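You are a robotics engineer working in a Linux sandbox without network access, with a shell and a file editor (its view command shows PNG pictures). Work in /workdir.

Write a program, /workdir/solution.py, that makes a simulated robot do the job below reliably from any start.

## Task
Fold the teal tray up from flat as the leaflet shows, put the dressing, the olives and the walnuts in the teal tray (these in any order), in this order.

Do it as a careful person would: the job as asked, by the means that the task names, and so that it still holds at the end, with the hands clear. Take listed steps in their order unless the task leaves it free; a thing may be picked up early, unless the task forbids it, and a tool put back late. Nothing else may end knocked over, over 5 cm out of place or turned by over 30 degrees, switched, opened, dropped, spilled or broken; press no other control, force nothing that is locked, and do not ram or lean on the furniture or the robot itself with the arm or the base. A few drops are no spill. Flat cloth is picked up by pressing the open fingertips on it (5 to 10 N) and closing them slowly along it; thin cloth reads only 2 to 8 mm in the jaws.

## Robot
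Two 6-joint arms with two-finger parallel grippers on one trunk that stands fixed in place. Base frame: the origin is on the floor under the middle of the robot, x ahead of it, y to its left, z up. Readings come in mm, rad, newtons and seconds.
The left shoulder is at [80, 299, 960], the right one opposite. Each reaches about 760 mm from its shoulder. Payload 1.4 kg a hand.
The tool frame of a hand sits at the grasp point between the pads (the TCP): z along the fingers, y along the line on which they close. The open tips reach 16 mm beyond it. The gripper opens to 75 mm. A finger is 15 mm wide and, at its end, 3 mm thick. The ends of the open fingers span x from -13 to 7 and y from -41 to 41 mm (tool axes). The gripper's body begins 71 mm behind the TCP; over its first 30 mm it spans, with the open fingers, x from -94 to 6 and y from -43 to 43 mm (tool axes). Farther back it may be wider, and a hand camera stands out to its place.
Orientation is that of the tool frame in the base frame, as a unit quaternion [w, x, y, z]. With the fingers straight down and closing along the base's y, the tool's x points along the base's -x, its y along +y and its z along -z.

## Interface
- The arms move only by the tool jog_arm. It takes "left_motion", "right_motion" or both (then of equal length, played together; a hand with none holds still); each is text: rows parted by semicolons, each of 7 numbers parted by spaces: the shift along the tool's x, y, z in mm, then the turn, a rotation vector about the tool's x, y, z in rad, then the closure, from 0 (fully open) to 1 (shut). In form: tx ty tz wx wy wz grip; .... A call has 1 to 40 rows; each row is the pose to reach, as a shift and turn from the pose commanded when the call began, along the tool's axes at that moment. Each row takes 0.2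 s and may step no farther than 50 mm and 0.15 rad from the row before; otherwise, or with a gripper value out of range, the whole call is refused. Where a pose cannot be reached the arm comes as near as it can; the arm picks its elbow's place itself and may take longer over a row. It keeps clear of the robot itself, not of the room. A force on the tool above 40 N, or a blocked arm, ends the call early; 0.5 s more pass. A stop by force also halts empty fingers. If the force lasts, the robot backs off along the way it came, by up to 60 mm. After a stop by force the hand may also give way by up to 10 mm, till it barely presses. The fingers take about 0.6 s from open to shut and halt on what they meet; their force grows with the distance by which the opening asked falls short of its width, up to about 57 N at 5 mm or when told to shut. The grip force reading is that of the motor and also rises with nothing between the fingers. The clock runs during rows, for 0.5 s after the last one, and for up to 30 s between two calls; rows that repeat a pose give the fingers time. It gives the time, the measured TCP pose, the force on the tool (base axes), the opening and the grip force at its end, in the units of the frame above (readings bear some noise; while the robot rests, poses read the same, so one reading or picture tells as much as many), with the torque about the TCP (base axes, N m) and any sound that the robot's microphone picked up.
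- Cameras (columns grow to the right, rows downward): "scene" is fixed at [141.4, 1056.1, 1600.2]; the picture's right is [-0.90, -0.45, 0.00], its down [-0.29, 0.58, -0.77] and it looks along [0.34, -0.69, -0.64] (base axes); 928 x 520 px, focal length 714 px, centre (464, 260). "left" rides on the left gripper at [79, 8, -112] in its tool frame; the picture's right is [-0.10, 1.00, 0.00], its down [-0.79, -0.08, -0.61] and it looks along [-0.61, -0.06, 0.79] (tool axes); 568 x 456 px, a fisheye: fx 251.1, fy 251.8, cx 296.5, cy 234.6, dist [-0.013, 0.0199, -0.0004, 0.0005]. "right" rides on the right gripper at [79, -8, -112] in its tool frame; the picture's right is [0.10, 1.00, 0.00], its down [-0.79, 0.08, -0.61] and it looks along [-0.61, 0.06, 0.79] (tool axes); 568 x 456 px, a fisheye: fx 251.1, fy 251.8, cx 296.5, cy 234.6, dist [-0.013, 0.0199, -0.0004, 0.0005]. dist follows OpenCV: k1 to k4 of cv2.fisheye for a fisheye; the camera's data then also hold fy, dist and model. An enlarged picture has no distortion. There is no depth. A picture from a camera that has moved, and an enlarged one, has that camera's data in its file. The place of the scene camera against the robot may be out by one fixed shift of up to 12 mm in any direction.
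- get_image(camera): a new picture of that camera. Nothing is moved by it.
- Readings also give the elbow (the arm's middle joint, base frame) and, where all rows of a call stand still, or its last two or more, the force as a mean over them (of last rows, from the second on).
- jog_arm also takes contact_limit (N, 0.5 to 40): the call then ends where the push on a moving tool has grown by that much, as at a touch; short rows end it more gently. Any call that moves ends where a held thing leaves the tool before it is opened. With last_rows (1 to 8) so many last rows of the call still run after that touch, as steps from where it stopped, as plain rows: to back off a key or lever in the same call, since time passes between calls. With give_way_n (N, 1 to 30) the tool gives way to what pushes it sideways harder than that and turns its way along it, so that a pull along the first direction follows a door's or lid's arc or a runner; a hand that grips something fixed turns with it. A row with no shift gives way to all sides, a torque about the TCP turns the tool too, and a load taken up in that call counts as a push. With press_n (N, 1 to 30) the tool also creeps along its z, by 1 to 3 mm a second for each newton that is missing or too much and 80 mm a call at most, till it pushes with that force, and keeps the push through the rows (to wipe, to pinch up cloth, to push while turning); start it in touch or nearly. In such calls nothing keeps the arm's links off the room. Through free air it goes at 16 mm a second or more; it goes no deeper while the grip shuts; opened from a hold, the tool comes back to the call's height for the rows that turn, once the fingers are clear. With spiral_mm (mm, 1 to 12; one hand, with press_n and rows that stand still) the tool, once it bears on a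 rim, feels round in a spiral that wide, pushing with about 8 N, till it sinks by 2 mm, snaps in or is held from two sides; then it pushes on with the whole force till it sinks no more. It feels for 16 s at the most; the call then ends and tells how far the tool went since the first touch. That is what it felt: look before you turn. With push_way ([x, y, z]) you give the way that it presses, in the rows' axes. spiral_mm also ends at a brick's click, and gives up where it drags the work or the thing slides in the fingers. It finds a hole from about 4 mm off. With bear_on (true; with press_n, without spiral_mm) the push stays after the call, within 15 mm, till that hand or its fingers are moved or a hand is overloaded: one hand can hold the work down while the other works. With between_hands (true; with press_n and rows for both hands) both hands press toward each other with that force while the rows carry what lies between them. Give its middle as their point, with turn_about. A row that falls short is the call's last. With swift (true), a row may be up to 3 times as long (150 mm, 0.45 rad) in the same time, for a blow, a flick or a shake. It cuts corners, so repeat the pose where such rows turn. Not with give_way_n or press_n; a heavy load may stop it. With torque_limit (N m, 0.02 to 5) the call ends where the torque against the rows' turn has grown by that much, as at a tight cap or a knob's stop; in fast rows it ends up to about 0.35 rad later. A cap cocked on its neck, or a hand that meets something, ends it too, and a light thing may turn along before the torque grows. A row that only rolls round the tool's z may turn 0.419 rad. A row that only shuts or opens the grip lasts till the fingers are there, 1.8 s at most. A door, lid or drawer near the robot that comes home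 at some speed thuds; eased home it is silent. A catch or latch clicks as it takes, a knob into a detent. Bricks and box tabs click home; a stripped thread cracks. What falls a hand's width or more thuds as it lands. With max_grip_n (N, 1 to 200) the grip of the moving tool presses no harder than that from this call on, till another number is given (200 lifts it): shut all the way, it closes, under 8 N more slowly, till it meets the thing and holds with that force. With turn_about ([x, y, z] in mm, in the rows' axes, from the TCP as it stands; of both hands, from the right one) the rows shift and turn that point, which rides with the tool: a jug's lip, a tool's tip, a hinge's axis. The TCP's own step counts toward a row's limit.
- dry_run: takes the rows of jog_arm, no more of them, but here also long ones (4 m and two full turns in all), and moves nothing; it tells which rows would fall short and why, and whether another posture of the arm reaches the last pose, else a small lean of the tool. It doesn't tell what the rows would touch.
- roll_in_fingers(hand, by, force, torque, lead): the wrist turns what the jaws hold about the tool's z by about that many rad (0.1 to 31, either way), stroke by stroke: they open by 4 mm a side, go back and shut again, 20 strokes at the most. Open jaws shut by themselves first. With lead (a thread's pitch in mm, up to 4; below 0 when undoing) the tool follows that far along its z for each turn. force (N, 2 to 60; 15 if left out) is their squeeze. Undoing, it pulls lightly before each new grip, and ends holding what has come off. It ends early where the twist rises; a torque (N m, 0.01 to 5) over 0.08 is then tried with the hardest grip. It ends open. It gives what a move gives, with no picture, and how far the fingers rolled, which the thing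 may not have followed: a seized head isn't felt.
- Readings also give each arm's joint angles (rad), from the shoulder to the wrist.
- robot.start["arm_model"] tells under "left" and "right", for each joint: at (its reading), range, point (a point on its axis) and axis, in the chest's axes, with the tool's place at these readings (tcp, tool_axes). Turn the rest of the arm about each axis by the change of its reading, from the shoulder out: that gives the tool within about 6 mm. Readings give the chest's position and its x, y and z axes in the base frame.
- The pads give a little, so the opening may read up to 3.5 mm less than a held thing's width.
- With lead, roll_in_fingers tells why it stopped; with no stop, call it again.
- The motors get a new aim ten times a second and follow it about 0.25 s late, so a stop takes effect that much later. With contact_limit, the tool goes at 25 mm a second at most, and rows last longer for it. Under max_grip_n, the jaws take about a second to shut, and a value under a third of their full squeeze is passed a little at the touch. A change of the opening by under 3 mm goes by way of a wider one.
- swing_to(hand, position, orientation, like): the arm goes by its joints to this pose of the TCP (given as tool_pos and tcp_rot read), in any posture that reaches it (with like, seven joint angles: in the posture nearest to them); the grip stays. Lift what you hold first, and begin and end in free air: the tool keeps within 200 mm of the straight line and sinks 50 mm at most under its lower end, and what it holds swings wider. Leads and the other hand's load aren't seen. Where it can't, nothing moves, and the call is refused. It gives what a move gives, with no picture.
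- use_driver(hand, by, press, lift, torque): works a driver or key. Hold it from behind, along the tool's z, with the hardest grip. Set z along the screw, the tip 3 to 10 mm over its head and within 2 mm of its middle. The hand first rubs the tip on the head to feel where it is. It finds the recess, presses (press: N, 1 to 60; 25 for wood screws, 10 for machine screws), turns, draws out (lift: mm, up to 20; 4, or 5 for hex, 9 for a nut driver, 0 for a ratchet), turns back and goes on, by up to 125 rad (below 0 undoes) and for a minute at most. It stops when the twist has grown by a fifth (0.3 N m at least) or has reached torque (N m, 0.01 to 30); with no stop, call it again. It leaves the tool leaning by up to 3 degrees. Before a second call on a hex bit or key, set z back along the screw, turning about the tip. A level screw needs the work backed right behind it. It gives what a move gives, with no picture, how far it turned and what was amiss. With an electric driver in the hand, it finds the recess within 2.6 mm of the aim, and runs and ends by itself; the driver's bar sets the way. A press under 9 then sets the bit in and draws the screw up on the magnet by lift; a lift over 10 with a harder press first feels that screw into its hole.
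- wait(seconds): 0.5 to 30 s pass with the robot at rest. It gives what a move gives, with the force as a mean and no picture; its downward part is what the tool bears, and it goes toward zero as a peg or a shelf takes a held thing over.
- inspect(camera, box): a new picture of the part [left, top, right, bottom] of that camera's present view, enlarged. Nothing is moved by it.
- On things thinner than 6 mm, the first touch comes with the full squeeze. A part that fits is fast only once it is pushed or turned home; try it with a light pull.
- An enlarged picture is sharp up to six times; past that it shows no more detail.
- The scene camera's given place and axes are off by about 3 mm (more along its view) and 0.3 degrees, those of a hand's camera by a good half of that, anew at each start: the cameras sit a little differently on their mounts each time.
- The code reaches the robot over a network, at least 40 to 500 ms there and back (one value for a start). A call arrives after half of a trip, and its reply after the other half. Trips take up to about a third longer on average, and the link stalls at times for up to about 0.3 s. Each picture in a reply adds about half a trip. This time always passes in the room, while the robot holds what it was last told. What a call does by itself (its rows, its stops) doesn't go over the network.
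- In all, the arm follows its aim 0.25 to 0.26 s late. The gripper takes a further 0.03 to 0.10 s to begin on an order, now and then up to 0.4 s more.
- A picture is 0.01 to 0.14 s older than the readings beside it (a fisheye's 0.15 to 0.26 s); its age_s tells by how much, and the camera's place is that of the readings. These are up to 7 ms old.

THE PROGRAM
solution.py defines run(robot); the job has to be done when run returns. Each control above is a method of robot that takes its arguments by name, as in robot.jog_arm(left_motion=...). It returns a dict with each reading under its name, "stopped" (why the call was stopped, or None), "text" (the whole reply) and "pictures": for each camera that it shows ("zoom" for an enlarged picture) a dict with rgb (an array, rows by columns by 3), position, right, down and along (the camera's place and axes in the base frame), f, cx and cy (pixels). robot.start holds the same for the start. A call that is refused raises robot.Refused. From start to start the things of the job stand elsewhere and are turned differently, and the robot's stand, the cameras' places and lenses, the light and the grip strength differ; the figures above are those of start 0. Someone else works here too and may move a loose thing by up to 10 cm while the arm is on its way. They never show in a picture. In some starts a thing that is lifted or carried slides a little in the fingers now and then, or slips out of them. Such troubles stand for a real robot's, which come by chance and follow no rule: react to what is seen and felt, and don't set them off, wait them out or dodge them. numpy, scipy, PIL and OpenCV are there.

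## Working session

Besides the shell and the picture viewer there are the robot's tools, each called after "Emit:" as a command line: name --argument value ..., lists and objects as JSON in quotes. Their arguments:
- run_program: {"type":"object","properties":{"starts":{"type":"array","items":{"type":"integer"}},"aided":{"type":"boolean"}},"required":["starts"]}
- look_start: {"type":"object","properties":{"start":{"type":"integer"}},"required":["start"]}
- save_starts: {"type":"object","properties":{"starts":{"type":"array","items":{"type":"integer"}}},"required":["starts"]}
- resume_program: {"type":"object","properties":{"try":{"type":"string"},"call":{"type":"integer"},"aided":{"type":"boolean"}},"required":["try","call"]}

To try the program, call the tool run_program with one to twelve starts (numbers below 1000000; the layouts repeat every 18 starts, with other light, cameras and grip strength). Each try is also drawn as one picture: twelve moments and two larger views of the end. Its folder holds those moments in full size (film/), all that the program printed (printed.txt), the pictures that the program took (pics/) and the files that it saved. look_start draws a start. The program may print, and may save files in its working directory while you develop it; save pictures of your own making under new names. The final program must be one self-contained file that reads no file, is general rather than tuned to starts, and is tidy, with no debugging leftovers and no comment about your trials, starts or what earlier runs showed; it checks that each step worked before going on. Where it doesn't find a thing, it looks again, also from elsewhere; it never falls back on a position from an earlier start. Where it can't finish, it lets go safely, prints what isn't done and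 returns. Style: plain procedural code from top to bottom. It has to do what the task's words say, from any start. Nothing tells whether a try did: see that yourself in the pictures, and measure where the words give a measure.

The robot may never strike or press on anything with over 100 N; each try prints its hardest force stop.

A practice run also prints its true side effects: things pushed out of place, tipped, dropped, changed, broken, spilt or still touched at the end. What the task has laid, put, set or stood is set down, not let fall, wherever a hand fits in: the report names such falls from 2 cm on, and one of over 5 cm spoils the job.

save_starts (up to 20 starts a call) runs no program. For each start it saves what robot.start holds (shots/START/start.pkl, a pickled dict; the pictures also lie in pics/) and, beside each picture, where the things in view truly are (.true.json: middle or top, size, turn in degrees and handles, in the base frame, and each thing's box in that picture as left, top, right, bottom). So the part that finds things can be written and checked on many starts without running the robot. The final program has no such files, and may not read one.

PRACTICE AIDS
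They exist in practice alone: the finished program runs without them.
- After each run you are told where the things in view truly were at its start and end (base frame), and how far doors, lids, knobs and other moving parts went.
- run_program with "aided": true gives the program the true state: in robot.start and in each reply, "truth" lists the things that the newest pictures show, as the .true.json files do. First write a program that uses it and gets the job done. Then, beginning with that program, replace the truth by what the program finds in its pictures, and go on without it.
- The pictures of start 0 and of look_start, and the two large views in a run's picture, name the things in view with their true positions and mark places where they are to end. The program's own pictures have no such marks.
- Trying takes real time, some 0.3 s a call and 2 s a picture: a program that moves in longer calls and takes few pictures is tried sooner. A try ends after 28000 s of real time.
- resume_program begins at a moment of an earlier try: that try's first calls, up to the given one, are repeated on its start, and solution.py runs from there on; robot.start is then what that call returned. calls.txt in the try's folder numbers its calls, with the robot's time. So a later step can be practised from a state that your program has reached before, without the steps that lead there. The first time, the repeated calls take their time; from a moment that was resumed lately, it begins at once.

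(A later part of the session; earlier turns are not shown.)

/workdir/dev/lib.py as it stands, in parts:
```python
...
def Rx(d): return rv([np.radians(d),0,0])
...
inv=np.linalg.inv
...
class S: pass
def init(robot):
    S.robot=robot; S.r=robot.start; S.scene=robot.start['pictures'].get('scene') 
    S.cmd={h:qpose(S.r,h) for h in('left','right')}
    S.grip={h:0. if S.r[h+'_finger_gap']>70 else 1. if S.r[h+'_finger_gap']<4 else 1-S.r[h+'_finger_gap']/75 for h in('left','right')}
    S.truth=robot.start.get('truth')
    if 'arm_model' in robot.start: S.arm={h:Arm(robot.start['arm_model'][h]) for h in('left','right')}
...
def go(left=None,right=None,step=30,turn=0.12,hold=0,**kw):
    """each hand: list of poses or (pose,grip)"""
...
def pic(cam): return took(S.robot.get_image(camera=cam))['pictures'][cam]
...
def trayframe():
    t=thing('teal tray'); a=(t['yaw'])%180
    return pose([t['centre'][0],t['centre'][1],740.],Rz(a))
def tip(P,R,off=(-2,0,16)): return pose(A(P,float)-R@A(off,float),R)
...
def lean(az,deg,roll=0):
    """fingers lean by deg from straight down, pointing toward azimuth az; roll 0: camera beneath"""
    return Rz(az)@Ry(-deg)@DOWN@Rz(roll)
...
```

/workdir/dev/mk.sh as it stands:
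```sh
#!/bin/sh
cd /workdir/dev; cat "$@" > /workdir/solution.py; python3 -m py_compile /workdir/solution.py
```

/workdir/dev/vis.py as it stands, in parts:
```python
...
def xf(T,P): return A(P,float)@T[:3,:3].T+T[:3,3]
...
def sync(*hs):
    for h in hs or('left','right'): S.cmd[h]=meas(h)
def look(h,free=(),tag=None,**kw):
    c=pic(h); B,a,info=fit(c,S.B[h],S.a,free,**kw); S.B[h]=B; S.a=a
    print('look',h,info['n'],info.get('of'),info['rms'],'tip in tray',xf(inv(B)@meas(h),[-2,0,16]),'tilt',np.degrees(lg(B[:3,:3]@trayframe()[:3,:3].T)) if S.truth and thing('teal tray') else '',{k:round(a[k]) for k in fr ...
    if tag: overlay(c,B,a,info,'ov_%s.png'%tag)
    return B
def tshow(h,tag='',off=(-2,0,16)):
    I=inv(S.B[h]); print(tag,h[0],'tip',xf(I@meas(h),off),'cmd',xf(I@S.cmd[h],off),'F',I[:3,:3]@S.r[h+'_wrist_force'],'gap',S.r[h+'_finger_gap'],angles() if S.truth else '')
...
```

Emit:
run_program --starts '[2]' --aided true

```text
start 2: the program ran to its end; ended at 48 s after 35 calls; force stops 0; side effects: topping tray is still touched; picture: runs/006_start2/film.png
truly, at the start (base frame, mm): teal tray middle [413.0, 118.0, 741.0], turned -82.0 degrees; dressing middle [659.0, -130.0, 796.0], turned -46.0 degrees; teal tray inside top [417.0, 118.0, 742.0], turned -82.0 degrees; olives middle [667.0, -209.0, 790.0], turned -38.0 degrees; walnuts middle [675.0, -289.0, 783.0], turned -30.0 degrees; teal tray front wall middle [347.0, 109.0, 741.0], turned to -0.0 degrees (shut 90.0, open 0.0); teal tray left front ear middle [332.0, 230.0, 741.0], turned to 0.0 degrees (shut 90.0, open 0.0); teal tray right front ear middle [365.0, -12.0, 741.0], turned to 0.0 degrees (shut 90.0, open 0.0); teal tray left outer wall middle [396.0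, 244.0, 741.0], turned to 0.0 degrees (shut 90.0, open 0.0); teal tray right outer wall middle [431.0, -8.0, 741.0], turned to 0.0 degrees (shut 90.0, open 0.0); teal tray left wall top middle [393.0, 267.0, 741.0], turned to -0.0 degrees (shut 90.0, open 0.0); teal tray right wall top middle [434.0, -31.0, 741.0], turned to -0.0 degrees (shut 90.0, open 0.0); teal tray back wall middle [480.0, 127.0, 741.0], turned to -0.0 degrees (shut 90.0, open 0.0); teal tray left inner wall middle [390.0, 289.0, 741.0], turned to -0.0 degrees (shut 90.0, open 0.0); teal tray right inner wall middle [437.0, -53.0, 741.0], turned to -0.0 degrees (shut 90.0, open 0.0); teal tray left back ear middle [461.0, 248.0, 741.0], turned to 0.0 degrees (shut 90.0, open 0.0)
truly, at the end (base frame, mm): teal tray middle [424.0, 126.0, 741.0], turned -84.0 degrees; dressing middle [659.0, -130.0, 796.0], turned -46.0 degrees; teal tray inside top [428.0, 127.0, 742.0], turned -84.0 degrees; olives middle [667.0, -209.0, 790.0], turned -38.0 degrees; walnuts middle [675.0, -289.0, 783.0], turned -30.0 degrees; teal tray right outer wall middle [437.0, 0.0, 741.0], turned to 0.1 degrees (shut 90.0, open 0.0); teal tray right wall top middle [440.0, -23.0, 741.0], turned to -0.0 degrees (shut 90.0, open 0.0); teal tray right front ear middle [372.0, -2.0, 741.0], turned to 0.1 degrees (shut 90.0, open 0.0); teal tray right back ear middle [502.0, 12.0, 741.0], turned to 0.1 degrees (shut 90.0, open 0.0); teal tray left inner wall middle [405.0, 298.0, 744.0], turned to 3.7 degrees (shut 90.0, open 0.0); teal tray right inner wall middle [442.0, -46.0, 741.0], turned to -0.0 degrees (shut 90.0, open 0.0); teal tray front wall middle [357.0, 119.0, 741.0], turned to 0.2 degrees (shut 90.0, open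 0.0); teal tray left wall top middle [408.0, 276.0, 741.0], turned to 4.0 degrees (shut 90.0, open 0.0); teal tray back wall middle [490.0, 134.0, 741.0], turned to 1.0 degrees (shut 90.0, open 0.0); teal tray left outer wall middle [410.0, 253.0, 741.0], turned to 0.0 degrees (shut 90.0, open 0.0); teal tray left back ear middle [475.0, 255.0, 741.0], turned to 0.0 degrees (shut 90.0, open 0.0)
truly, parts that move: teal tray front wall turns from 90 (shut) to 0 (open) degrees: -0 at the start, -0 to 0.2 on the way, 0.2 at the end; teal tray left front ear turns from 90 (shut) to 0 (open) degrees: 0 at the start, 0 to 0 on the way, 0 at the end; teal tray right front ear turns from 90 (shut) to 0 (open) degrees: 0 at the start, 0 to 0.1 on the way, 0.1 at the end; teal tray left outer wall turns from 90 (shut) to 0 (open) degrees: 0 at the start, 0 to 0.3 on the way, 0 at the end; teal tray right outer wall turns from 90 (shut) to 0 (open) degrees: 0 at the start, 0 to 0.1 on the way, 0.1 at the end; teal tray left wall top turns from 90 (shut) to 0 (open) degrees: -0 at the start, -0 to 18.2 on the way, 4 at the end; teal tray right wall top turns from 90 (shut) to 0 (open) degrees: -0 at the start, -0 to -0 on the way, -0 at the end; teal tray back wall turns from 90 (shut) to 0 (open) degrees: -0 at the start, -0 to 2.1 on the way, 1 at the end
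82 t0| W 0 2 | +e ? 0 o0 t-0 i-0 | -e 0 0 o0 t-0 i-0
 l tip [ 61.4 -64.5  26.2] cmd [ 60. -63.  28.] F [-0.1 -0.8 -1. ] gap 0.0 [416, 122, 741] -81 t0| W 0 1 | +e ? 0 o0 t-0 i-0 | -e 0 0 o0 t-0 i-0
 l tip [ 61.4 -64.5  26.2] cmd [ 60. -63.  28.] F [-0.1 -0.8 -1. ] gap 0.0 [416, 122, 741] -81 t0| W 0 1 | +e ? 0 o0 t-0 i-0 | -e 0 0 o0 t-0 i-0
 l tip [ 59.7 -98.3  76.3] cmd [ 60. -98.  80.] F [-0.3  0.2 -1.7] gap 0.0 [416, 122, 741] -81 t0| W 0 1 | +e ? 0 o0 t-0 i-0 | -e 0 0 o0 t-0 i-0
look left 114 114 0.23 tip in tray [60.9 91.3 10. ] tilt [-1.4  0.4 -0.5] {}
 l tip [61.4 94.7  3.7] cmd [61.4 94.7  3.7] F [0.3 1.3 1.4] gap 0.0 [416, 123, 741] -81 t0| W 0 1 | +e 0 ? o0 t-0 i-0 | -e 0 0 o0 t-0 i-0
 l tip [60.7 94.2  1.2] cmd [60. 94. -1.] F [1.5 1.1 6.7] gap 0.0 [416, 123, 741] -81 t0| W 0 1 | +e 0 ? o0 t-0 i-0 | -e 0 0 o0 t-0 i-0
look left 102 103 0.13 tip in tray [60.8 94.6  1.8] tilt [-1.4  0.6 -0.5] {}
 l tip [61.1 77.9  3.8] cmd [60. 68.  4.] F [-0.4  1.  -1.6] gap 0.0 [423, 126, 741] -84 t0| W 0 1 | +e 0 ? o0 t-0 i-0 | -e 0 0 o0 t-0 i-0
 l tip [57.8 64.6 27.3] cmd [60. 63. 28.] F [ 0.4  2.2 -0.6] gap 0.0 [423, 126, 741] -84 t0| W 0 1 | +e 0 ? o0 t-0 i-0 | -e 0 0 o0 t-0 i-0
 l tip [57.8 64.6 27.3] cmd [60. 63. 28.] F [ 0.4  2.2 -0.6] gap 0.0 [423, 126, 741] -84 t0| W 0 1 | +e 0 ? o0 t-0 i-0 | -e 0 0 o0 t-0 i-0
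 l tip [60.1 98.4 80. ] cmd [60. 98. 80.] F [-0.5 -0.5 -1.7] gap 0.0 [423, 126, 741] -84 t0| W 0 1 | +e 0 ? o0 t-0 i-0 | -e 0 0 o0 t-0 i-0
look left 154 155 0.18 tip in tray [198.5  -4.9   7.2] tilt [-1.1 -0.2 -0.1] {}
 l tip [200.2 -24.5   3.9] cmd [200.2 -24.5   3.9] F [ 0.8 -0.2 -0.6] gap 0.0 [424, 126, 741] -84 t0| W 0 1 | +e ? 0 o0 t-0 i-0 | -e 0 0 o0 t-0 i-0
 l tip [199.7 -24.9  -0.2] cmd [199. -25.  -1.] F [1.4 1.4 3.2] gap 0.0 [424, 126, 741] -84 t0| W 0 1 | +e ? 0 o0 t-0 i-0 | -e 0 0 o0 t-0 i-0
look left 151 152 0.2 tip in tray [199.3 -24.8  -0.2] tilt [-1.1 -0.1 -0.1] {}
 l tip [193.1 -24.7   0.2] cmd [173. -25.   4.] F [ 7.7 -0.8 -0.2] gap 0.0 [424, 126, 741] -84 t0| W 0 1 | +e ? 0 o0 t0 i0 | -e 0 0 o0 t-0 i-0
 l tip [185.3 -24.6  24.9] cmd [168. -25.  28.] F [ 4.3 -2.5  1.3] gap 0.0 [424, 126, 741] -84 t0| W 0 1 | +e ? 0 o-0 t18 i18 | -e 0 0 o0 t-0 i-0
 l tip [185.3 -24.6  24.9] cmd [168. -25.  28.] F [ 4.3 -2.5  1.3] gap 0.0 [424, 126, 741] -84 t0| W 0 1 | +e ? 0 o-0 t18 i18 | -e 0 0 o0 t-0 i-0
 l tip [205.1 -21.4  77.6] cmd [203. -25.  80.] F [-0.1 -0.1 -0.8] gap 0.0 [424, 126, 741] -84 t0| W 0 1 | +e ? 0 o0 t4 i4 | -e 0 0 o0 t-0 i-0
```

```bash
cd /workdir/dev; cat > e5.py <<'E'
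def run(robot):
    init(robot)
    B=trayframe(); S.B={'left':B,'right':B}
    h='left'; R0=lean(180,0)
    def P(vin,z,gap,roll,u=30):
        R=Rx(-roll)@R0; sg=1 if R0[1,1]>0 else -1
        return (S.B[h]@tip([u,vin,z],R,(-2,sg*gap/2,16)),1-gap/75)
    go(left=[P(-32,70,62,0),P(-32,12,62,0)],hold=1); sync(h); look(h,tag='a')
    go(left=P(-32,5,62,0),hold=1); sync(h); tshow(h)
    go(left=P(-32,-4,62,0),step=3,hold=1); tshow(h); look(h,tag='b')
    go(left=[P(-32-(62-g),-4,g,0) for g in(60,58,56,54,52)],hold=1); tshow(h); look(h,tag='c')
    for r,g in[(8,50),(16,49),(24,48),(32,47),(40,46)]:
        go(left=P(-42,-4,g,r),turn=0.05); tshow(h,r)
    pic(h)
    go(left=P(-42,-4,56,40),hold=1); tshow(h,'rel')
    go(left=[P(-36,-2,66,0)],hold=1); tshow(h,'back')
    pic(h)
    for g in(50,40,30,20,12):
        go(left=P(-36,-2,g,0),hold=1); tshow(h,g)
        go(left=P(-36,-2,g+25,0),hold=1); tshow(h,'  open')
    go(left=P(-36,80,40,0))
    pic(h); tshow(h)
E
./mk.sh lib.py vis.py e5.py
```

```text
(no output)
```

Emit:
run_program --starts '[2]' --aided true

```text
start 2: the program ran to its end; ended at 32 s after 29 calls; force stops 0; side effects: none; picture: runs/007_start2/film.png
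truly, at the start (base frame, mm): teal tray middle [413.0, 118.0, 741.0], turned -82.0 degrees; dressing middle [659.0, -130.0, 796.0], turned -46.0 degrees; teal tray inside top [417.0, 118.0, 742.0], turned -82.0 degrees; olives middle [667.0, -209.0, 790.0], turned -38.0 degrees; walnuts middle [675.0, -289.0, 783.0], turned -30.0 degrees; teal tray front wall middle [347.0, 109.0, 741.0], turned to -0.0 degrees (shut 90.0, open 0.0); teal tray left front ear middle [332.0, 230.0, 741.0], turned to 0.0 degrees (shut 90.0, open 0.0); teal tray right front ear middle [365.0, -12.0, 741.0], turned to 0.0 degrees (shut 90.0, open 0.0); teal tray left outer wall middle [396.0, 244.0, 741.0], turned to 0.0 degrees (shut 90.0, open 0.0); teal tray right outer wall middle [431.0, -8.0, 741.0], turned to 0.0 degrees (shut 90.0, open 0.0); teal tray left wall top middle [393.0, 267.0, 741.0], turned to -0.0 degrees (shut 90.0, open 0.0); teal tray right wall top middle [434.0, -31.0, 741.0], turned to -0.0 degrees (shut 90.0, open 0.0); teal tray back wall middle [480.0, 127.0, 741.0], turned to -0.0 degrees (shut 90.0, open 0.0); teal tray left inner wall middle [390.0, 289.0, 741.0], turned to -0.0 degrees (shut 90.0, open 0.0); teal tray right inner wall middle [437.0, -53.0, 741.0], turned to -0.0 degrees (shut 90.0, open 0.0); teal tray left back ear middle [461.0, 248.0, 741.0], turned to 0.0 degrees (shut 90.0, open 0.0)
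truly, at the end (base frame, mm): teal tray middle [414.0, 121.0, 741.0], turned -82.0 degrees; dressing middle [659.0, -130.0, 796.0], turned -46.0 degrees; teal tray inside top [418.0, 122.0, 742.0], turned -82.0 degrees; olives middle [667.0, -209.0, 790.0], turned -38.0 degrees; walnuts middle [675.0, -289.0, 783.0], turned -30.0 degrees; teal tray back wall middle [480.0, 130.0, 741.0], turned to 0.1 degrees (shut 90.0, open 0.0); teal tray left back ear middle [462.0, 251.0, 741.0], turned to 0.2 degrees (shut 90.0, open 0.0); teal tray left outer wall middle [397.0, 247.0, 741.0], turned to 0.0 degrees (shut 90.0, open 0.0); teal tray front wall middle [347.0, 112.0, 741.0], turned to 0.1 degrees (shut 90.0, open 0.0); teal tray left wall top middle [393.0, 270.0, 741.0], turned to -0.0 degrees (shut 90.0, open 0.0); teal tray left inner wall middle [390.0, 293.0, 741.0], turned to -0.0 degrees (shut 90.0, open 0.0); teal tray left front ear middle [332.0, 234.0, 741.0], turned to 0.0 degrees (shut 90.0, open 0.0); teal tray right back ear middle [495.0, 8.0, 741.0], turned to 0.3 degrees (shut 90.0, open 0.0); teal tray right outer wall middle [431.0, -5.0, 741.0], turned to 0.2 degrees (shut 90.0, open 0.0); teal tray right wall top middle [434.0, -28.0, 741.0], turned to -0.0 degrees (shut 90.0, open 0.0); teal tray right front ear middle [365.0, -9.0, 741.0], turned to 0.2 degrees (shut 90.0, open 0.0)
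truly, parts that move: teal tray front wall turns from 90 (shut) to 0 (open) degrees: -0 at the start, -0 to 0.1 on the way, 0.1 at the end; teal tray left front ear turns from 90 (shut) to 0 (open) degrees: 0 at the start, 0 to 0 on the way, 0 at the end; teal tray right front ear turns from 90 (shut) to 0 (open) degrees: 0 at the start, 0 to 0.2 on the way, 0.2 at the end; teal tray left outer wall turns from 90 (shut) to 0 (open) degrees: 0 at the start, 0 to 0.2 on the way, 0 at the end; teal tray right outer wall turns from 90 (shut) to 0 (open) degrees: 0 at the start, 0 to 0.3 on the way, 0.2 at the end; teal tray left wall top turns from 90 (shut) to 0 (open) degrees: -0 at the start, -0 to -0 on the way, -0 at the end; teal tray right wall top turns from 90 (shut) to 0 (open) degrees: -0 at the start, -0 to -0 on the way, -0 at the end; teal tray back wall turns from 90 (shut) to 0 (open) degrees: -0 at the start, -0 to 0.4 on the way, 0.1 at the end
6   2.8] F [-2.1  4.5 17.5] gap 48.6 [415, 119, 741] -82 t0| W 0 0 | +e 0 0 o0 t-0 i-0 | -e 0 0 o0 t-0 i?
24 l tip [ 30.9 -61.8  10.8] cmd [ 30.  -63.9   5.8] F [-3.8  6.2 18.9] gap 48.5 [416, 119, 741] -82 t0| W 0 0 | +e 0 0 o0 t-0 i-0 | -e 0 0 o0 t-0 i?
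32 l tip [ 30.4 -69.   15.2] cmd [ 30.  -61.9   8.5] F [-3.3  4.  11.8] gap 47.0 [427, 121, 741] -81 t0| W 0 0 | +e 0 0 o0 t-0 i-0 | -e 0 0 o0 t-0 i?
40 l tip [ 30.2 -68.4  17.8] cmd [ 30.  -59.6  10.8] F [-0.8  2.1  8. ] gap 45.5 [428, 121, 741] -81 t0| W 0 0 | +e 0 0 o0 t-0 i-0 | -e 0 0 o0 t-0 i?
rel l tip [ 30.1 -72.5  21.8] cmd [ 30.  -63.4  14. ] F [-1.9  2.4  6.5] gap 56.2 [429, 121, 741] -81 t0| W 0 0 | +e 0 0 o0 t-0 i-0 | -e 0 0 o0 t-0 i?
back l tip [ 30.5 -82.7   3.7] cmd [ 30. -69.  -2.] F [-0.2  0.3 10.7] gap 66.0 [428, 121, 741] -81 t0| W 0 0 | +e 0 0 o0 t-0 i-0 | -e 0 0 o0 t-0 i?
50 l tip [ 29.4 -74.9   3.4] cmd [ 30. -61.  -2.] F [-0.7 -3.2 11.6] gap 49.7 [429, 122, 741] -81 t0| W 0 0 | +e 0 0 o0 t-0 i-0 | -e 0 0 o0 t-0 i?
  open l tip [ 30.3 -84.2   3.5] cmd [ 30.  -73.5  -2. ] F [-1.5  0.  10.7] gap 74.5 [425, 121, 741] -82 t0| W 0 0 | +e 0 0 o0 t-0 i-0 | -e 0 0 o0 t-0 i?
40 l tip [ 29.  -67.8   3. ] cmd [ 30. -56.  -2.] F [-1.7 -3.4 10.2] gap 39.4 [427, 122, 741] -82 t0| W 0 0 | +e 0 0 o0 t-0 i-0 | -e 0 0 o0 t-0 i?
  open l tip [ 30.3 -76.4   3.1] cmd [ 30.  -68.5  -2. ] F [0.7 1.7 8.3] gap 65.2 [422, 121, 741] -82 t0| W 0 0 | +e 0 0 o0 t-0 i-0 | -e 0 0 o0 t-0 i?
30 l tip [ 29.  -62.8   2.8] cmd [ 30. -51.  -2.] F [-3.  -2.6  8.8] gap 30.0 [425, 121, 741] -82 t0| W 0 0 | +e 0 0 o0 t-0 i-0 | -e 0 0 o0 t-0 i?
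  open l tip [ 29.9 -70.8   3.2] cmd [ 30.  -63.5  -2. ] F [0.1 1.4 8.1] gap 55.0 [420, 121, 741] -82 t0| W 0 0 | +e 0 0 o0 t-0 i-0 | -e 0 0 o0 t-0 i?
20 l tip [ 28.2 -58.7   3. ] cmd [ 30. -46.  -2.] F [-0.9 -3.5  8.9] gap 19.8 [423, 121, 741] -82 t0| W 0 0 | +e 0 0 o0 t-0 i-0 | -e 0 0 o0 t-0 i?
  open l tip [ 29.7 -67.2   2.9] cmd [ 30.  -58.5  -2. ] F [-0.3  2.1  7.6] gap 44.6 [418, 121, 741] -82 t0| W 0 0 | +e 0 0 o0 t-0 i-0 | -e 0 0 o0 t-0 i?
12 l tip [ 29.3 -51.3   2.2] cmd [ 30. -42.  -2.] F [-2.4 -2.5  7.9] gap 11.5 [419, 122, 741] -82 t0| W 0 0 | +e 0 0 o0 t-0 i-0 | -e 0 0 o0 t-0 i?
  open l tip [ 30.3 -58.5   2.2] cmd [ 30.  -54.5  -2. ] F [-1.4  3.1  8.3] gap 36.5 [414, 121, 741] -82 t0| W 0 0 | +e 0 0 o0 t-0 i-0 | -e 0 0 o0 t-0 i?
 l tip [ 31.3 -57.9  75.5] cmd [ 30. -56.  80.] F [-0.7 -2.3  0.3] gap 39.6 [414, 121, 741] -82 t0| W 0 0 | +e 0 0 o0 t-0 i-0 | -e 0 0 o0 t-0 i?
```

```bash
cd /workdir; cut -c1-150 $(ls -d runs/*|tail -1)/printed.txt | head -16
```

```text
look left 128 128 0.13 tip in tray [ 30.4 -63.3  16.2] tilt [-1.3  0.8 -0.3] {}
 l tip [ 31.  -62.7   4.7] cmd [ 31.  -62.7   4.7] F [0.2 1.9 0.8] gap 62.0 [413, 118, 741] -82 t0| W -0 -0 | +e 0 0 o0 t-0 i-0 | -e 0 0 o0 t-0 i?
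 l tip [ 31.2 -62.6   1.3] cmd [ 30. -63.  -4.] F [-3.3 -2.4 13.2] gap 62.0 [413, 118, 741] -82 t0| W -0 0 | +e 0 0 o0 t-0 i-0 | -e -0 0 o0 t-0 i?
look left 115 115 0.13 tip in tray [ 30.  -62.    1.7] tilt [-1.4  0.8 -0.1] {}
 l tip [ 30.7 -62.    0.9] cmd [ 30. -68.  -4.] F [-0.4  3.  12.9] gap 52.6 [413, 118, 741] -82 t0| W 0 0 | +e 0 0 o0 t-0 i-0 | -e 0 0 o0 t-0 i?
look left 110 112 0.14 tip in tray [ 30.  -61.9   1.1] tilt [-1.4  0.7  0.1] {}
8 l tip [ 30.5 -61.8   4.1] cmd [ 30.  -66.8  -0.5] F [-4.4  0.9 18. ] gap 50.4 [414, 118, 741] -82 t0| W 0 0 | +e 0 0 o0 t-0 i-0 | -e 0 0 o0 t-0 i?
16 l tip [ 30.8 -61.9   7.7] cmd [ 30.  -65.6   2.8] F [-2.1  4.5 17.5] gap 48.6 [415, 119, 741] -82 t0| W 0 0 | +e 0 0 o0 t-0 i-0 | -e 0 0 o0 t-0 i?
24 l tip [ 30.9 -61.8  10.8] cmd [ 30.  -63.9   5.8] F [-3.8  6.2 18.9] gap 48.5 [416, 119, 741] -82 t0| W 0 0 | +e 0 0 o0 t-0 i-0 | -e 0 0 o0 t-0 i?
32 l tip [ 30.4 -69.   15.2] cmd [ 30.  -61.9   8.5] F [-3.3  4.  11.8] gap 47.0 [427, 121, 741] -81 t0| W 0 0 | +e 0 0 o0 t-0 i-0 | -e 0 0 o0 t-0 i?
40 l tip [ 30.2 -68.4  17.8] cmd [ 30.  -59.6  10.8] F [-0.8  2.1  8. ] gap 45.5 [428, 121, 741] -81 t0| W 0 0 | +e 0 0 o0 t-0 i-0 | -e 0 0 o0 t-0 i?
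rel l tip [ 30.1 -72.5  21.8] cmd [ 30.  -63.4  14. ] F [-1.9  2.4  6.5] gap 56.2 [429, 121, 741] -81 t0| W 0 0 | +e 0 0 o0 t-0 i-0 | -e 0 0 o0 t-0 i?
back l tip [ 30.5 -82.7   3.7] cmd [ 30. -69.  -2.] F [-0.2  0.3 10.7] gap 66.0 [428, 121, 741] -81 t0| W 0 0 | +e 0 0 o0 t-0 i-0 | -e 0 0 o0 t-0 i?
50 l tip [ 29.4 -74.9   3.4] cmd [ 30. -61.  -2.] F [-0.7 -3.2 11.6] gap 49.7 [429, 122, 741] -81 t0| W 0 0 | +e 0 0 o0 t-0 i-0 | -e 0 0 o0 t-0 i?
  open l tip [ 30.3 -84.2   3.5] cmd [ 30.  -73.5  -2. ] F [-1.5  0.  10.7] gap 74.5 [425, 121, 741] -82 t0| W 0 0 | +e 0 0 o0 t-0 i-0 | -e 0 0 o0 t-0
40 l tip [ 29.  -67.8   3. ] cmd [ 30. -56.  -2.] F [-1.7 -3.4 10.2] gap 39.4 [427, 122, 741] -82 t0| W 0 0 | +e 0 0 o0 t-0 i-0 | -e 0 0 o0 t-0 i?
```

```bash
cd /workdir/runs/007_start2; ls pics | grep png; python3 - <<'E'
from PIL import Image
a=[Image.open(f).crop((300,300,900,700)) for f in('ov_b.png','ov_c.png')]
M=Image.new('RGB',(1200,400));M.paste(a[0],(0,0));M.paste(a[1],(600,0));M.save('/tmp/m.png')
E
```

```text
000_left.png
000_right.png
000_scene.png
003_left.png
007_left.png
009_left.png
017_left.png
020_left.png
034_left.png
```

View /tmp/m.png

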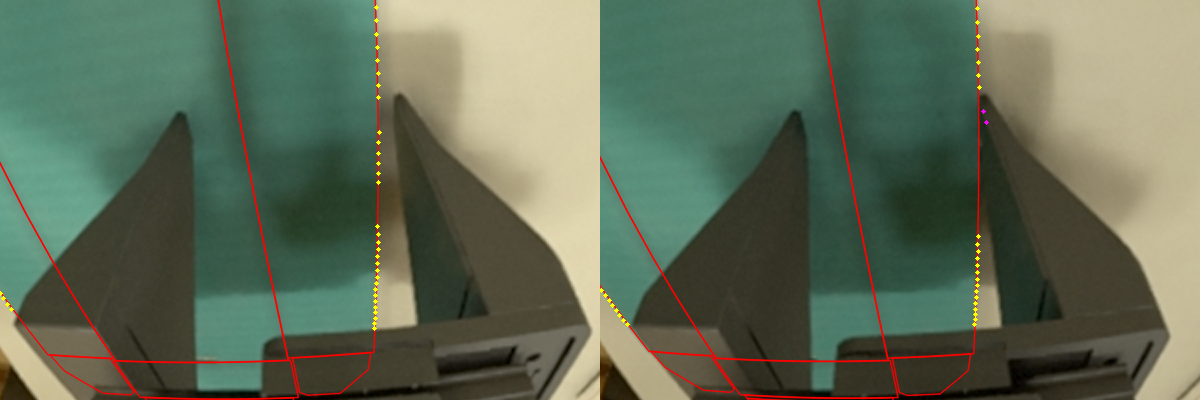

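```bash
cd /workdir/dev; cat > e5.py <<'E'
def run(robot):
    init(robot)
    B=trayframe(); S.B={'left':B,'right':B}
    h='left'; R0=lean(180,0)
    def P(vin,z,gap,roll,u=30):
        R=Rx(-roll)@R0; sg=1 if R0[1,1]>0 else -1
        return (S.B[h]@tip([u,vin,z],R,(-2,sg*gap/2,16)),1-gap/75)
    go(left=[P(-18,70,74,-4),P(-18,14,74,-4)],hold=1); sync(h); look(h,tag='a')
    go(left=P(-18,8,74,-4),hold=1); sync(h); tshow(h)
    go(left=P(-18,1,74,-4),step=3,hold=1); tshow(h); look(h,tag='b')
    go(left=[P(-18-(74-g)/2,1,g,-4) for g in(71,68,65)],hold=1); tshow(h); look(h,tag='c')
    go(left=[P(-23,1-k*1.2,65-k*1.5,-4+k*1.2) for k in range(1,6)],hold=1); tshow(h); look(h,tag='d')
    for r,g in[(8,56),(16,54),(24,52),(32,50)]:
        go(left=P(-25,-5,g,r),turn=0.05); tshow(h,r)
    pic(h)
    go(left=P(-25,-5,60,32),hold=1); tshow(h,'rel')
    go(left=[P(-30,-2,70,0)],hold=1); tshow(h,'back')
    pic(h)
    go(left=P(-36,80,70,0))
    pic(h); tshow(h)
E
./mk.sh lib.py vis.py e5.py
```

```text
(no output)
```

Emit:
run_program --starts '[2]' --aided true

```text
start 2: the program ran to its end; ended at 22 s after 20 calls; force stops 0; side effects: none; picture: runs/008_start2/film.png
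truly, at the start (base frame, mm): teal tray middle [413.0, 118.0, 741.0], turned -82.0 degrees; dressing middle [659.0, -130.0, 796.0], turned -46.0 degrees; teal tray inside top [417.0, 118.0, 742.0], turned -82.0 degrees; olives middle [667.0, -209.0, 790.0], turned -38.0 degrees; walnuts middle [675.0, -289.0, 783.0], turned -30.0 degrees; teal tray front wall middle [347.0, 109.0, 741.0], turned to -0.0 degrees (shut 90.0, open 0.0); teal tray left front ear middle [332.0, 230.0, 741.0], turned to 0.0 degrees (shut 90.0, open 0.0); teal tray right front ear middle [365.0, -12.0, 741.0], turned to 0.0 degrees (shut 90.0, open 0.0); teal tray left outer wall middle [396.0, 244.0, 741.0], turned to 0.0 degrees (shut 90.0, open 0.0); teal tray right outer wall middle [431.0, -8.0, 741.0], turned to 0.0 degrees (shut 90.0, open 0.0); teal tray left wall top middle [393.0, 267.0, 741.0], turned to -0.0 degrees (shut 90.0, open 0.0); teal tray right wall top middle [434.0, -31.0, 741.0], turned to -0.0 degrees (shut 90.0, open 0.0); teal tray back wall middle [480.0, 127.0, 741.0], turned to -0.0 degrees (shut 90.0, open 0.0); teal tray left inner wall middle [390.0, 289.0, 741.0], turned to -0.0 degrees (shut 90.0, open 0.0); teal tray right inner wall middle [437.0, -53.0, 741.0], turned to -0.0 degrees (shut 90.0, open 0.0); teal tray left back ear middle [461.0, 248.0, 741.0], turned to 0.0 degrees (shut 90.0, open 0.0)
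truly, at the end (base frame, mm): teal tray middle [416.0, 119.0, 741.0], turned -82.0 degrees; dressing middle [659.0, -130.0, 796.0], turned -46.0 degrees; teal tray inside top [420.0, 120.0, 742.0], turned -82.0 degrees; olives middle [667.0, -209.0, 790.0], turned -38.0 degrees; walnuts middle [675.0, -289.0, 783.0], turned -30.0 degrees; teal tray back wall middle [483.0, 128.0, 741.0], turned to 0.2 degrees (shut 90.0, open 0.0); teal tray left back ear middle [464.0, 250.0, 741.0], turned to 0.0 degrees (shut 90.0, open 0.0); teal tray left outer wall middle [399.0, 245.0, 741.0], turned to 0.1 degrees (shut 90.0, open 0.0); teal tray left wall top middle [395.0, 268.0, 741.0], turned to -0.0 degrees (shut 90.0, open 0.0); teal tray front wall middle [350.0, 110.0, 741.0], turned to 0.0 degrees (shut 90.0, open 0.0); teal tray left inner wall middle [392.0, 290.0, 741.0], turned to -0.0 degrees (shut 90.0, open 0.0); teal tray left front ear middle [335.0, 231.0, 741.0], turned to 0.0 degrees (shut 90.0, open 0.0); teal tray right back ear middle [498.0, 7.0, 741.0], turned to 0.0 degrees (shut 90.0, open 0.0); teal tray right outer wall middle [434.0, -7.0, 741.0], turned to 0.0 degrees (shut 90.0, open 0.0); teal tray right wall top middle [437.0, -30.0, 741.0], turned to -0.0 degrees (shut 90.0, open 0.0); teal tray right front ear middle [369.0, -11.0, 741.0], turned to 0.0 degrees (shut 90.0, open 0.0)
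truly, parts that move: teal tray front wall turns from 90 (shut) to 0 (open) degrees: -0 at the start, -0 to -0 on the way, 0 at the end; teal tray left front ear turns from 90 (shut) to 0 (open) degrees: 0 at the start, 0 to 0 on the way, 0 at the end; teal tray right front ear turns from 90 (shut) to 0 (open) degrees: 0 at the start, 0 to 0 on the way, 0 at the end; teal tray left outer wall turns from 90 (shut) to 0 (open) degrees: 0 at the start, 0 to 0.2 on the way, 0.1 at the end; teal tray right outer wall turns from 90 (shut) to 0 (open) degrees: 0 at the start, 0 to 0.1 on the way, 0 at the end; teal tray left wall top turns from 90 (shut) to 0 (open) degrees: -0 at the start, -0 to -0 on the way, -0 at the end; teal tray right wall top turns from 90 (shut) to 0 (open) degrees: -0 at the start, -0 to -0 on the way, -0 at the end; teal tray back wall turns from 90 (shut) to 0 (open) degrees: -0 at the start, -0 to 0.3 on the way, 0.2 at the end
look left 127 127 0.16 tip in tray [ 29.7 -57.7  14.4] tilt [-1.3  0.6 -0.3] {}
 l tip [ 29.7 -55.    5.3] cmd [ 29.7 -55.    5.3] F [-0.6  0.5  0.8] gap 75.0 [413, 118, 741] -82 t0| W -0 -0 | +e 0 0 o0 t-0 i-0 | -e 0 0 o0 t-0 i?
 l tip [ 30.7 -54.7   2.1] cmd [ 30.  -54.9  -1.6] F [-2.  -1.4  7.9] gap 74.8 [413, 118, 741] -82 t0| W -0 -0 | +e 0 0 o0 t-0 i-0 | -e 0 0 o0 t-0 i?
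look left 110 110 0.13 tip in tray [ 29.6 -53.3   2.9] tilt [-1.4  0.8 -0.1] {}
 l tip [ 30.1 -56.7   2.2] cmd [ 30.  -54.9  -1.3] F [-0.5  3.3  7.5] gap 64.6 [413, 118, 741] -82 t0| W -0 -0 | +e 0 0 o0 t-0 i-0 | -e 0 0 o0 t-0 i?
look left 108 108 0.17 tip in tray [ 29.5 -56.8   2.2] tilt [-1.4  0.9 -0. ] {}
 l tip [ 30.1 -56.1   2.2] cmd [ 30.  -51.7  -4. ] F [-1.8  1.1 13.9] gap 57.8 [413, 118, 741] -82 t0| W -0 0 | +e 0 0 o0 t-0 i-0 | -e -0 0 o0 t0 i?
look left 112 112 0.2 tip in tray [ 30.3 -56.8   3.4] tilt [-1.4  0.9 -0.1] {}
8 l tip [ 30.3 -56.1   5.9] cmd [ 30.  -52.7  -1.1] F [-3.3  1.8 18. ] gap 55.9 [413, 118, 741] -82 t0| W -0 0 | +e 0 0 o0 t-0 i-0 | -e -0 0 o0 t0 i?
16 l tip [ 30.2 -55.2   9.6] cmd [ 30.  -51.    2.4] F [-2.4  0.6 17. ] gap 53.4 [414, 118, 741] -82 t0| W 0 0 | +e 0 0 o0 t-0 i-0 | -e -0 0 o0 t0 i?
24 l tip [ 30.4 -54.6  12.6] cmd [ 30.  -48.8   5.6] F [-2.2  6.  17.8] gap 51.8 [415, 119, 741] -82 t0| W 0 0 | +e 0 0 o0 t-0 i-0 | -e 0 0 o0 t0 i?
32 l tip [ 29.9 -53.6  16.7] cmd [ 30.  -46.2   8.2] F [-1.9  3.  11.9] gap 50.0 [416, 119, 741] -82 t0| W 0 0 | +e 0 0 o0 t-0 i-0 | -e 0 0 o0 t0 i?
rel l tip [ 29.9 -58.2  19. ] cmd [ 30.  -50.4  10.9] F [-0.4  3.7  9.8] gap 59.8 [417, 119, 741] -82 t0| W 0 0 | +e 0 0 o0 t-0 i-0 | -e 0 0 o0 t0 i?
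back l tip [ 30.8 -67.4   3. ] cmd [ 30. -65.  -2.] F [-2.8 -1.8 12.2] gap 70.0 [417, 119, 741] -82 t0| W 0 0 | +e 0 0 o0 t-0 i-0 | -e 0 0 o0 t-0 i?
 l tip [ 32.7 -69.2  76.9] cmd [ 30. -71.  80.] F [-1.  -0.7 -2.5] gap 70.1 [416, 119, 741] -82 t0| W 0 0 | +e 0 0 o0 t-0 i-0 | -e 0 0 o0 t-0 i?
```

```bash
cd /workdir/runs/008_start2; python3 - <<'E'
from PIL import Image
a=[Image.open(f).crop((420,330,820,600)).resize((600,405)) for f in('ov_b.png','ov_c.png','ov_d.png')]
M=Image.new('RGB',(1800,405+1040))
for i in range(3): M.paste(a[i],(600*i,0))
import glob
for i,f in enumerate(['008','012','016']): M.paste(Image.open(f'../003_start12/pics/{f}_zoom.png').point(lambda v:255*(v/255)**0.6),((i%2)*900,405+(i//2)*520))
M.save('/tmp/m.png')
E
```

```text
(no output)
```

View /tmp/m.png

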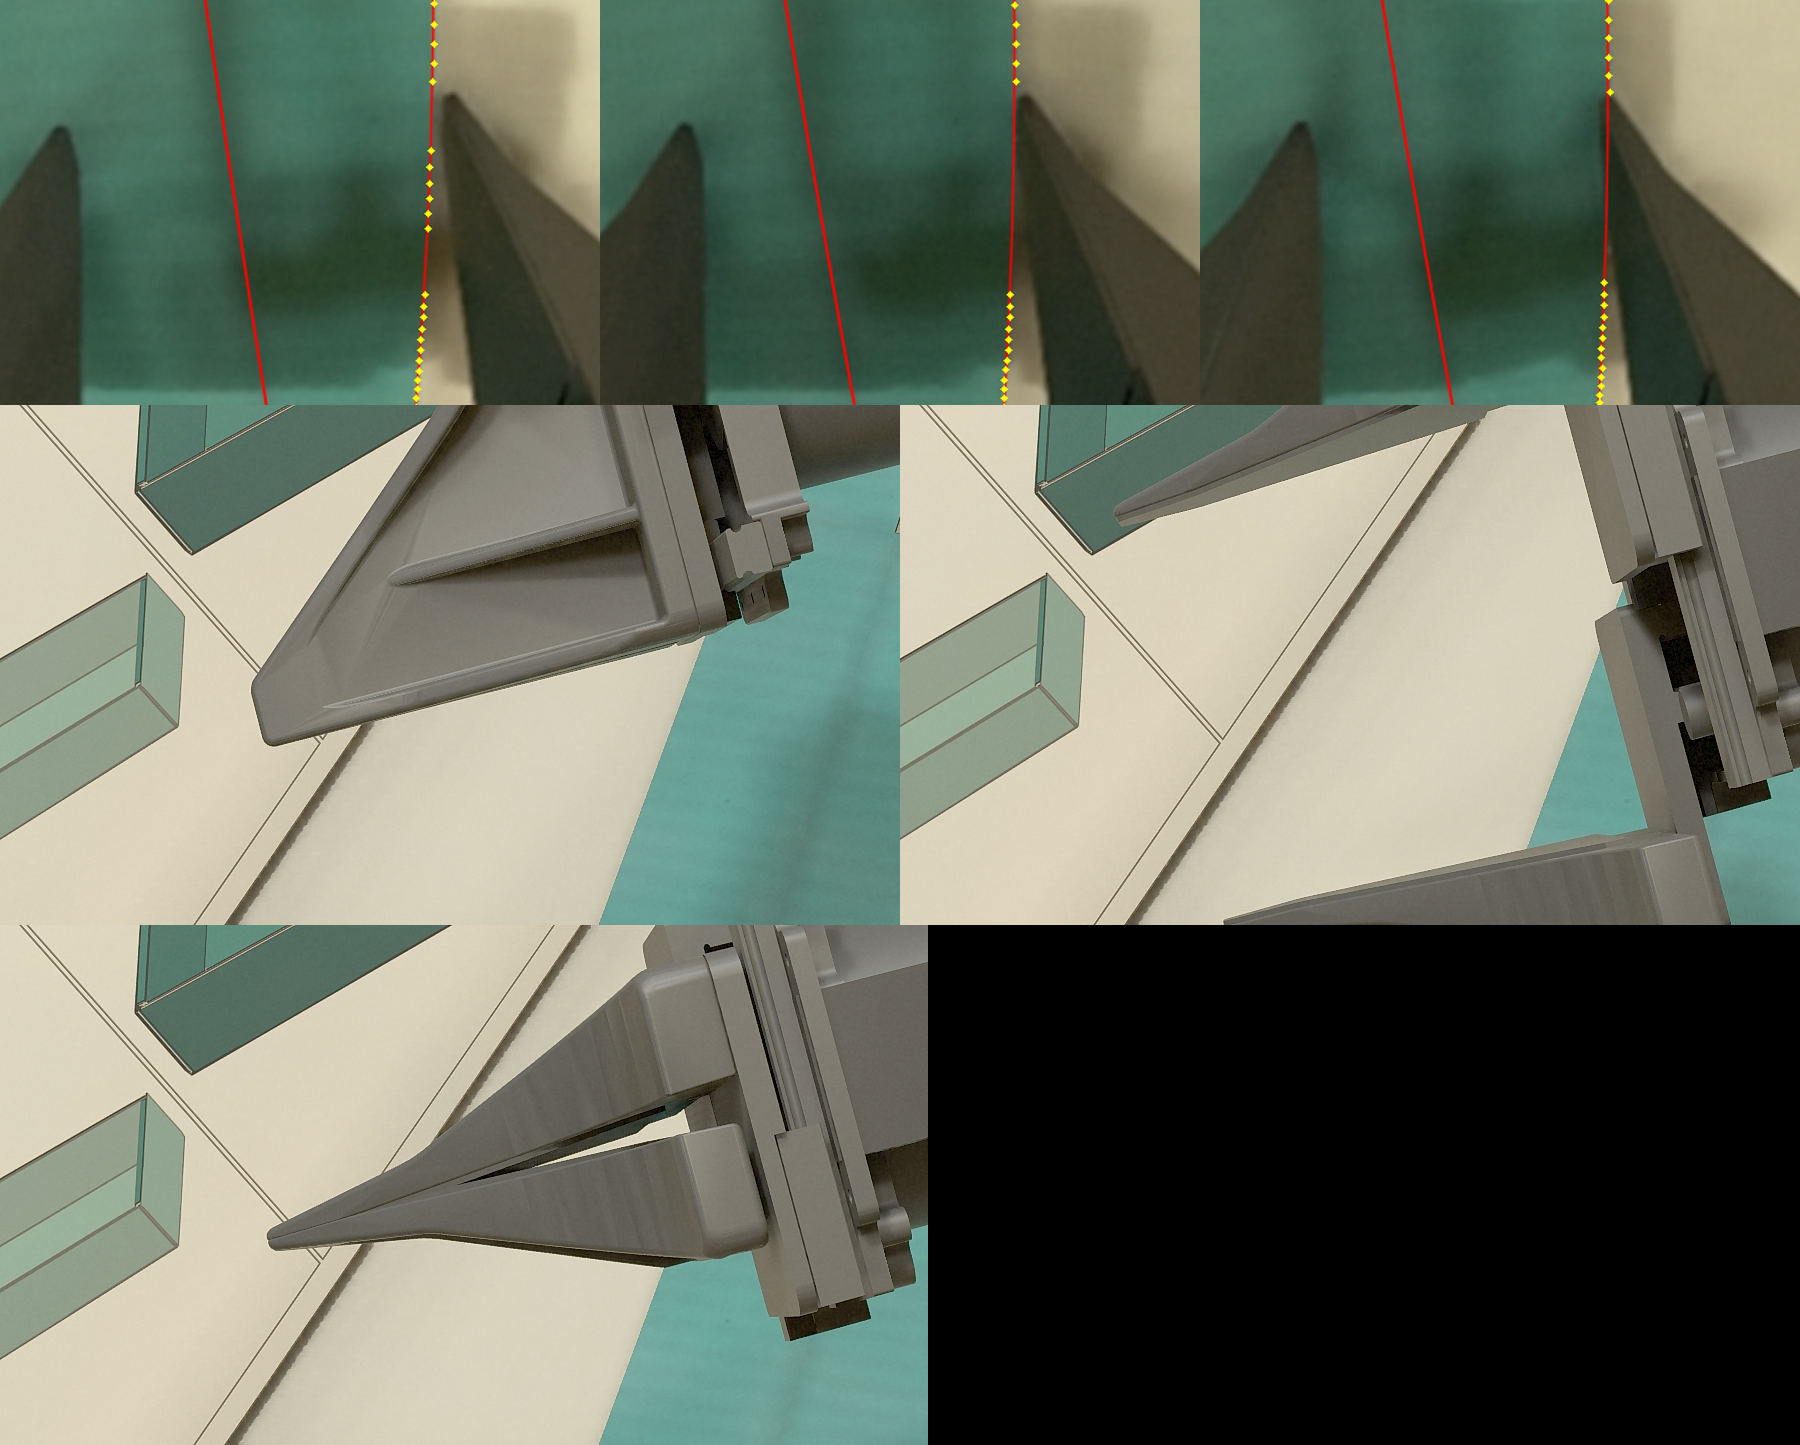

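```bash
cd /workdir/dev; cat > e5.py <<'E'
def run(robot):
    init(robot)
    B=trayframe(); S.B={'left':B,'right':B}
    h='left'; R0=lean(180,0)
    def P(vin,z,gap,roll,u=30):
        R=Rx(-roll)@R0; sg=1 if R0[1,1]>0 else -1
        return (S.B[h]@tip([u,vin,z],R,(-2,sg*gap/2,16)),1-gap/75)
    go(left=[P(-17,70,75,-4),P(-17,14,75,-4)],hold=1); sync(h); look(h,tag='a')
    go(left=P(-17,8,75,-4),hold=1); sync(h); tshow(h)
    go(left=P(-17,3,75,-4),step=3,hold=1); tshow(h); look(h,tag='b')
    go(left=[P(-4,3,75,-4)],step=3,hold=1); tshow(h); look(h,tag='c')
    v=xf(inv(S.B[h])@S.cmd[h],[-2,0,16])[1]
    for k in range(1,7):
        go(left=P(v+(75-k*3.5)/2-k*1.0,3-k*1.3,75-k*3.5,-4+k*1.0),hold=1); tshow(h); look(h)
    v=v+27-6
    for r,g in[(8,51),(16,48),(24,45)]:
        go(left=P(v-8,-5,g,r),turn=0.05); tshow(h,r)
    pic(h)
    go(left=P(v-8,-5,60,24),hold=1); tshow(h,'rel')
    go(left=P(-36,80,70,0))
    pic(h); tshow(h)
E
./mk.sh lib.py vis.py e5.py
```

```text
(no output)
```

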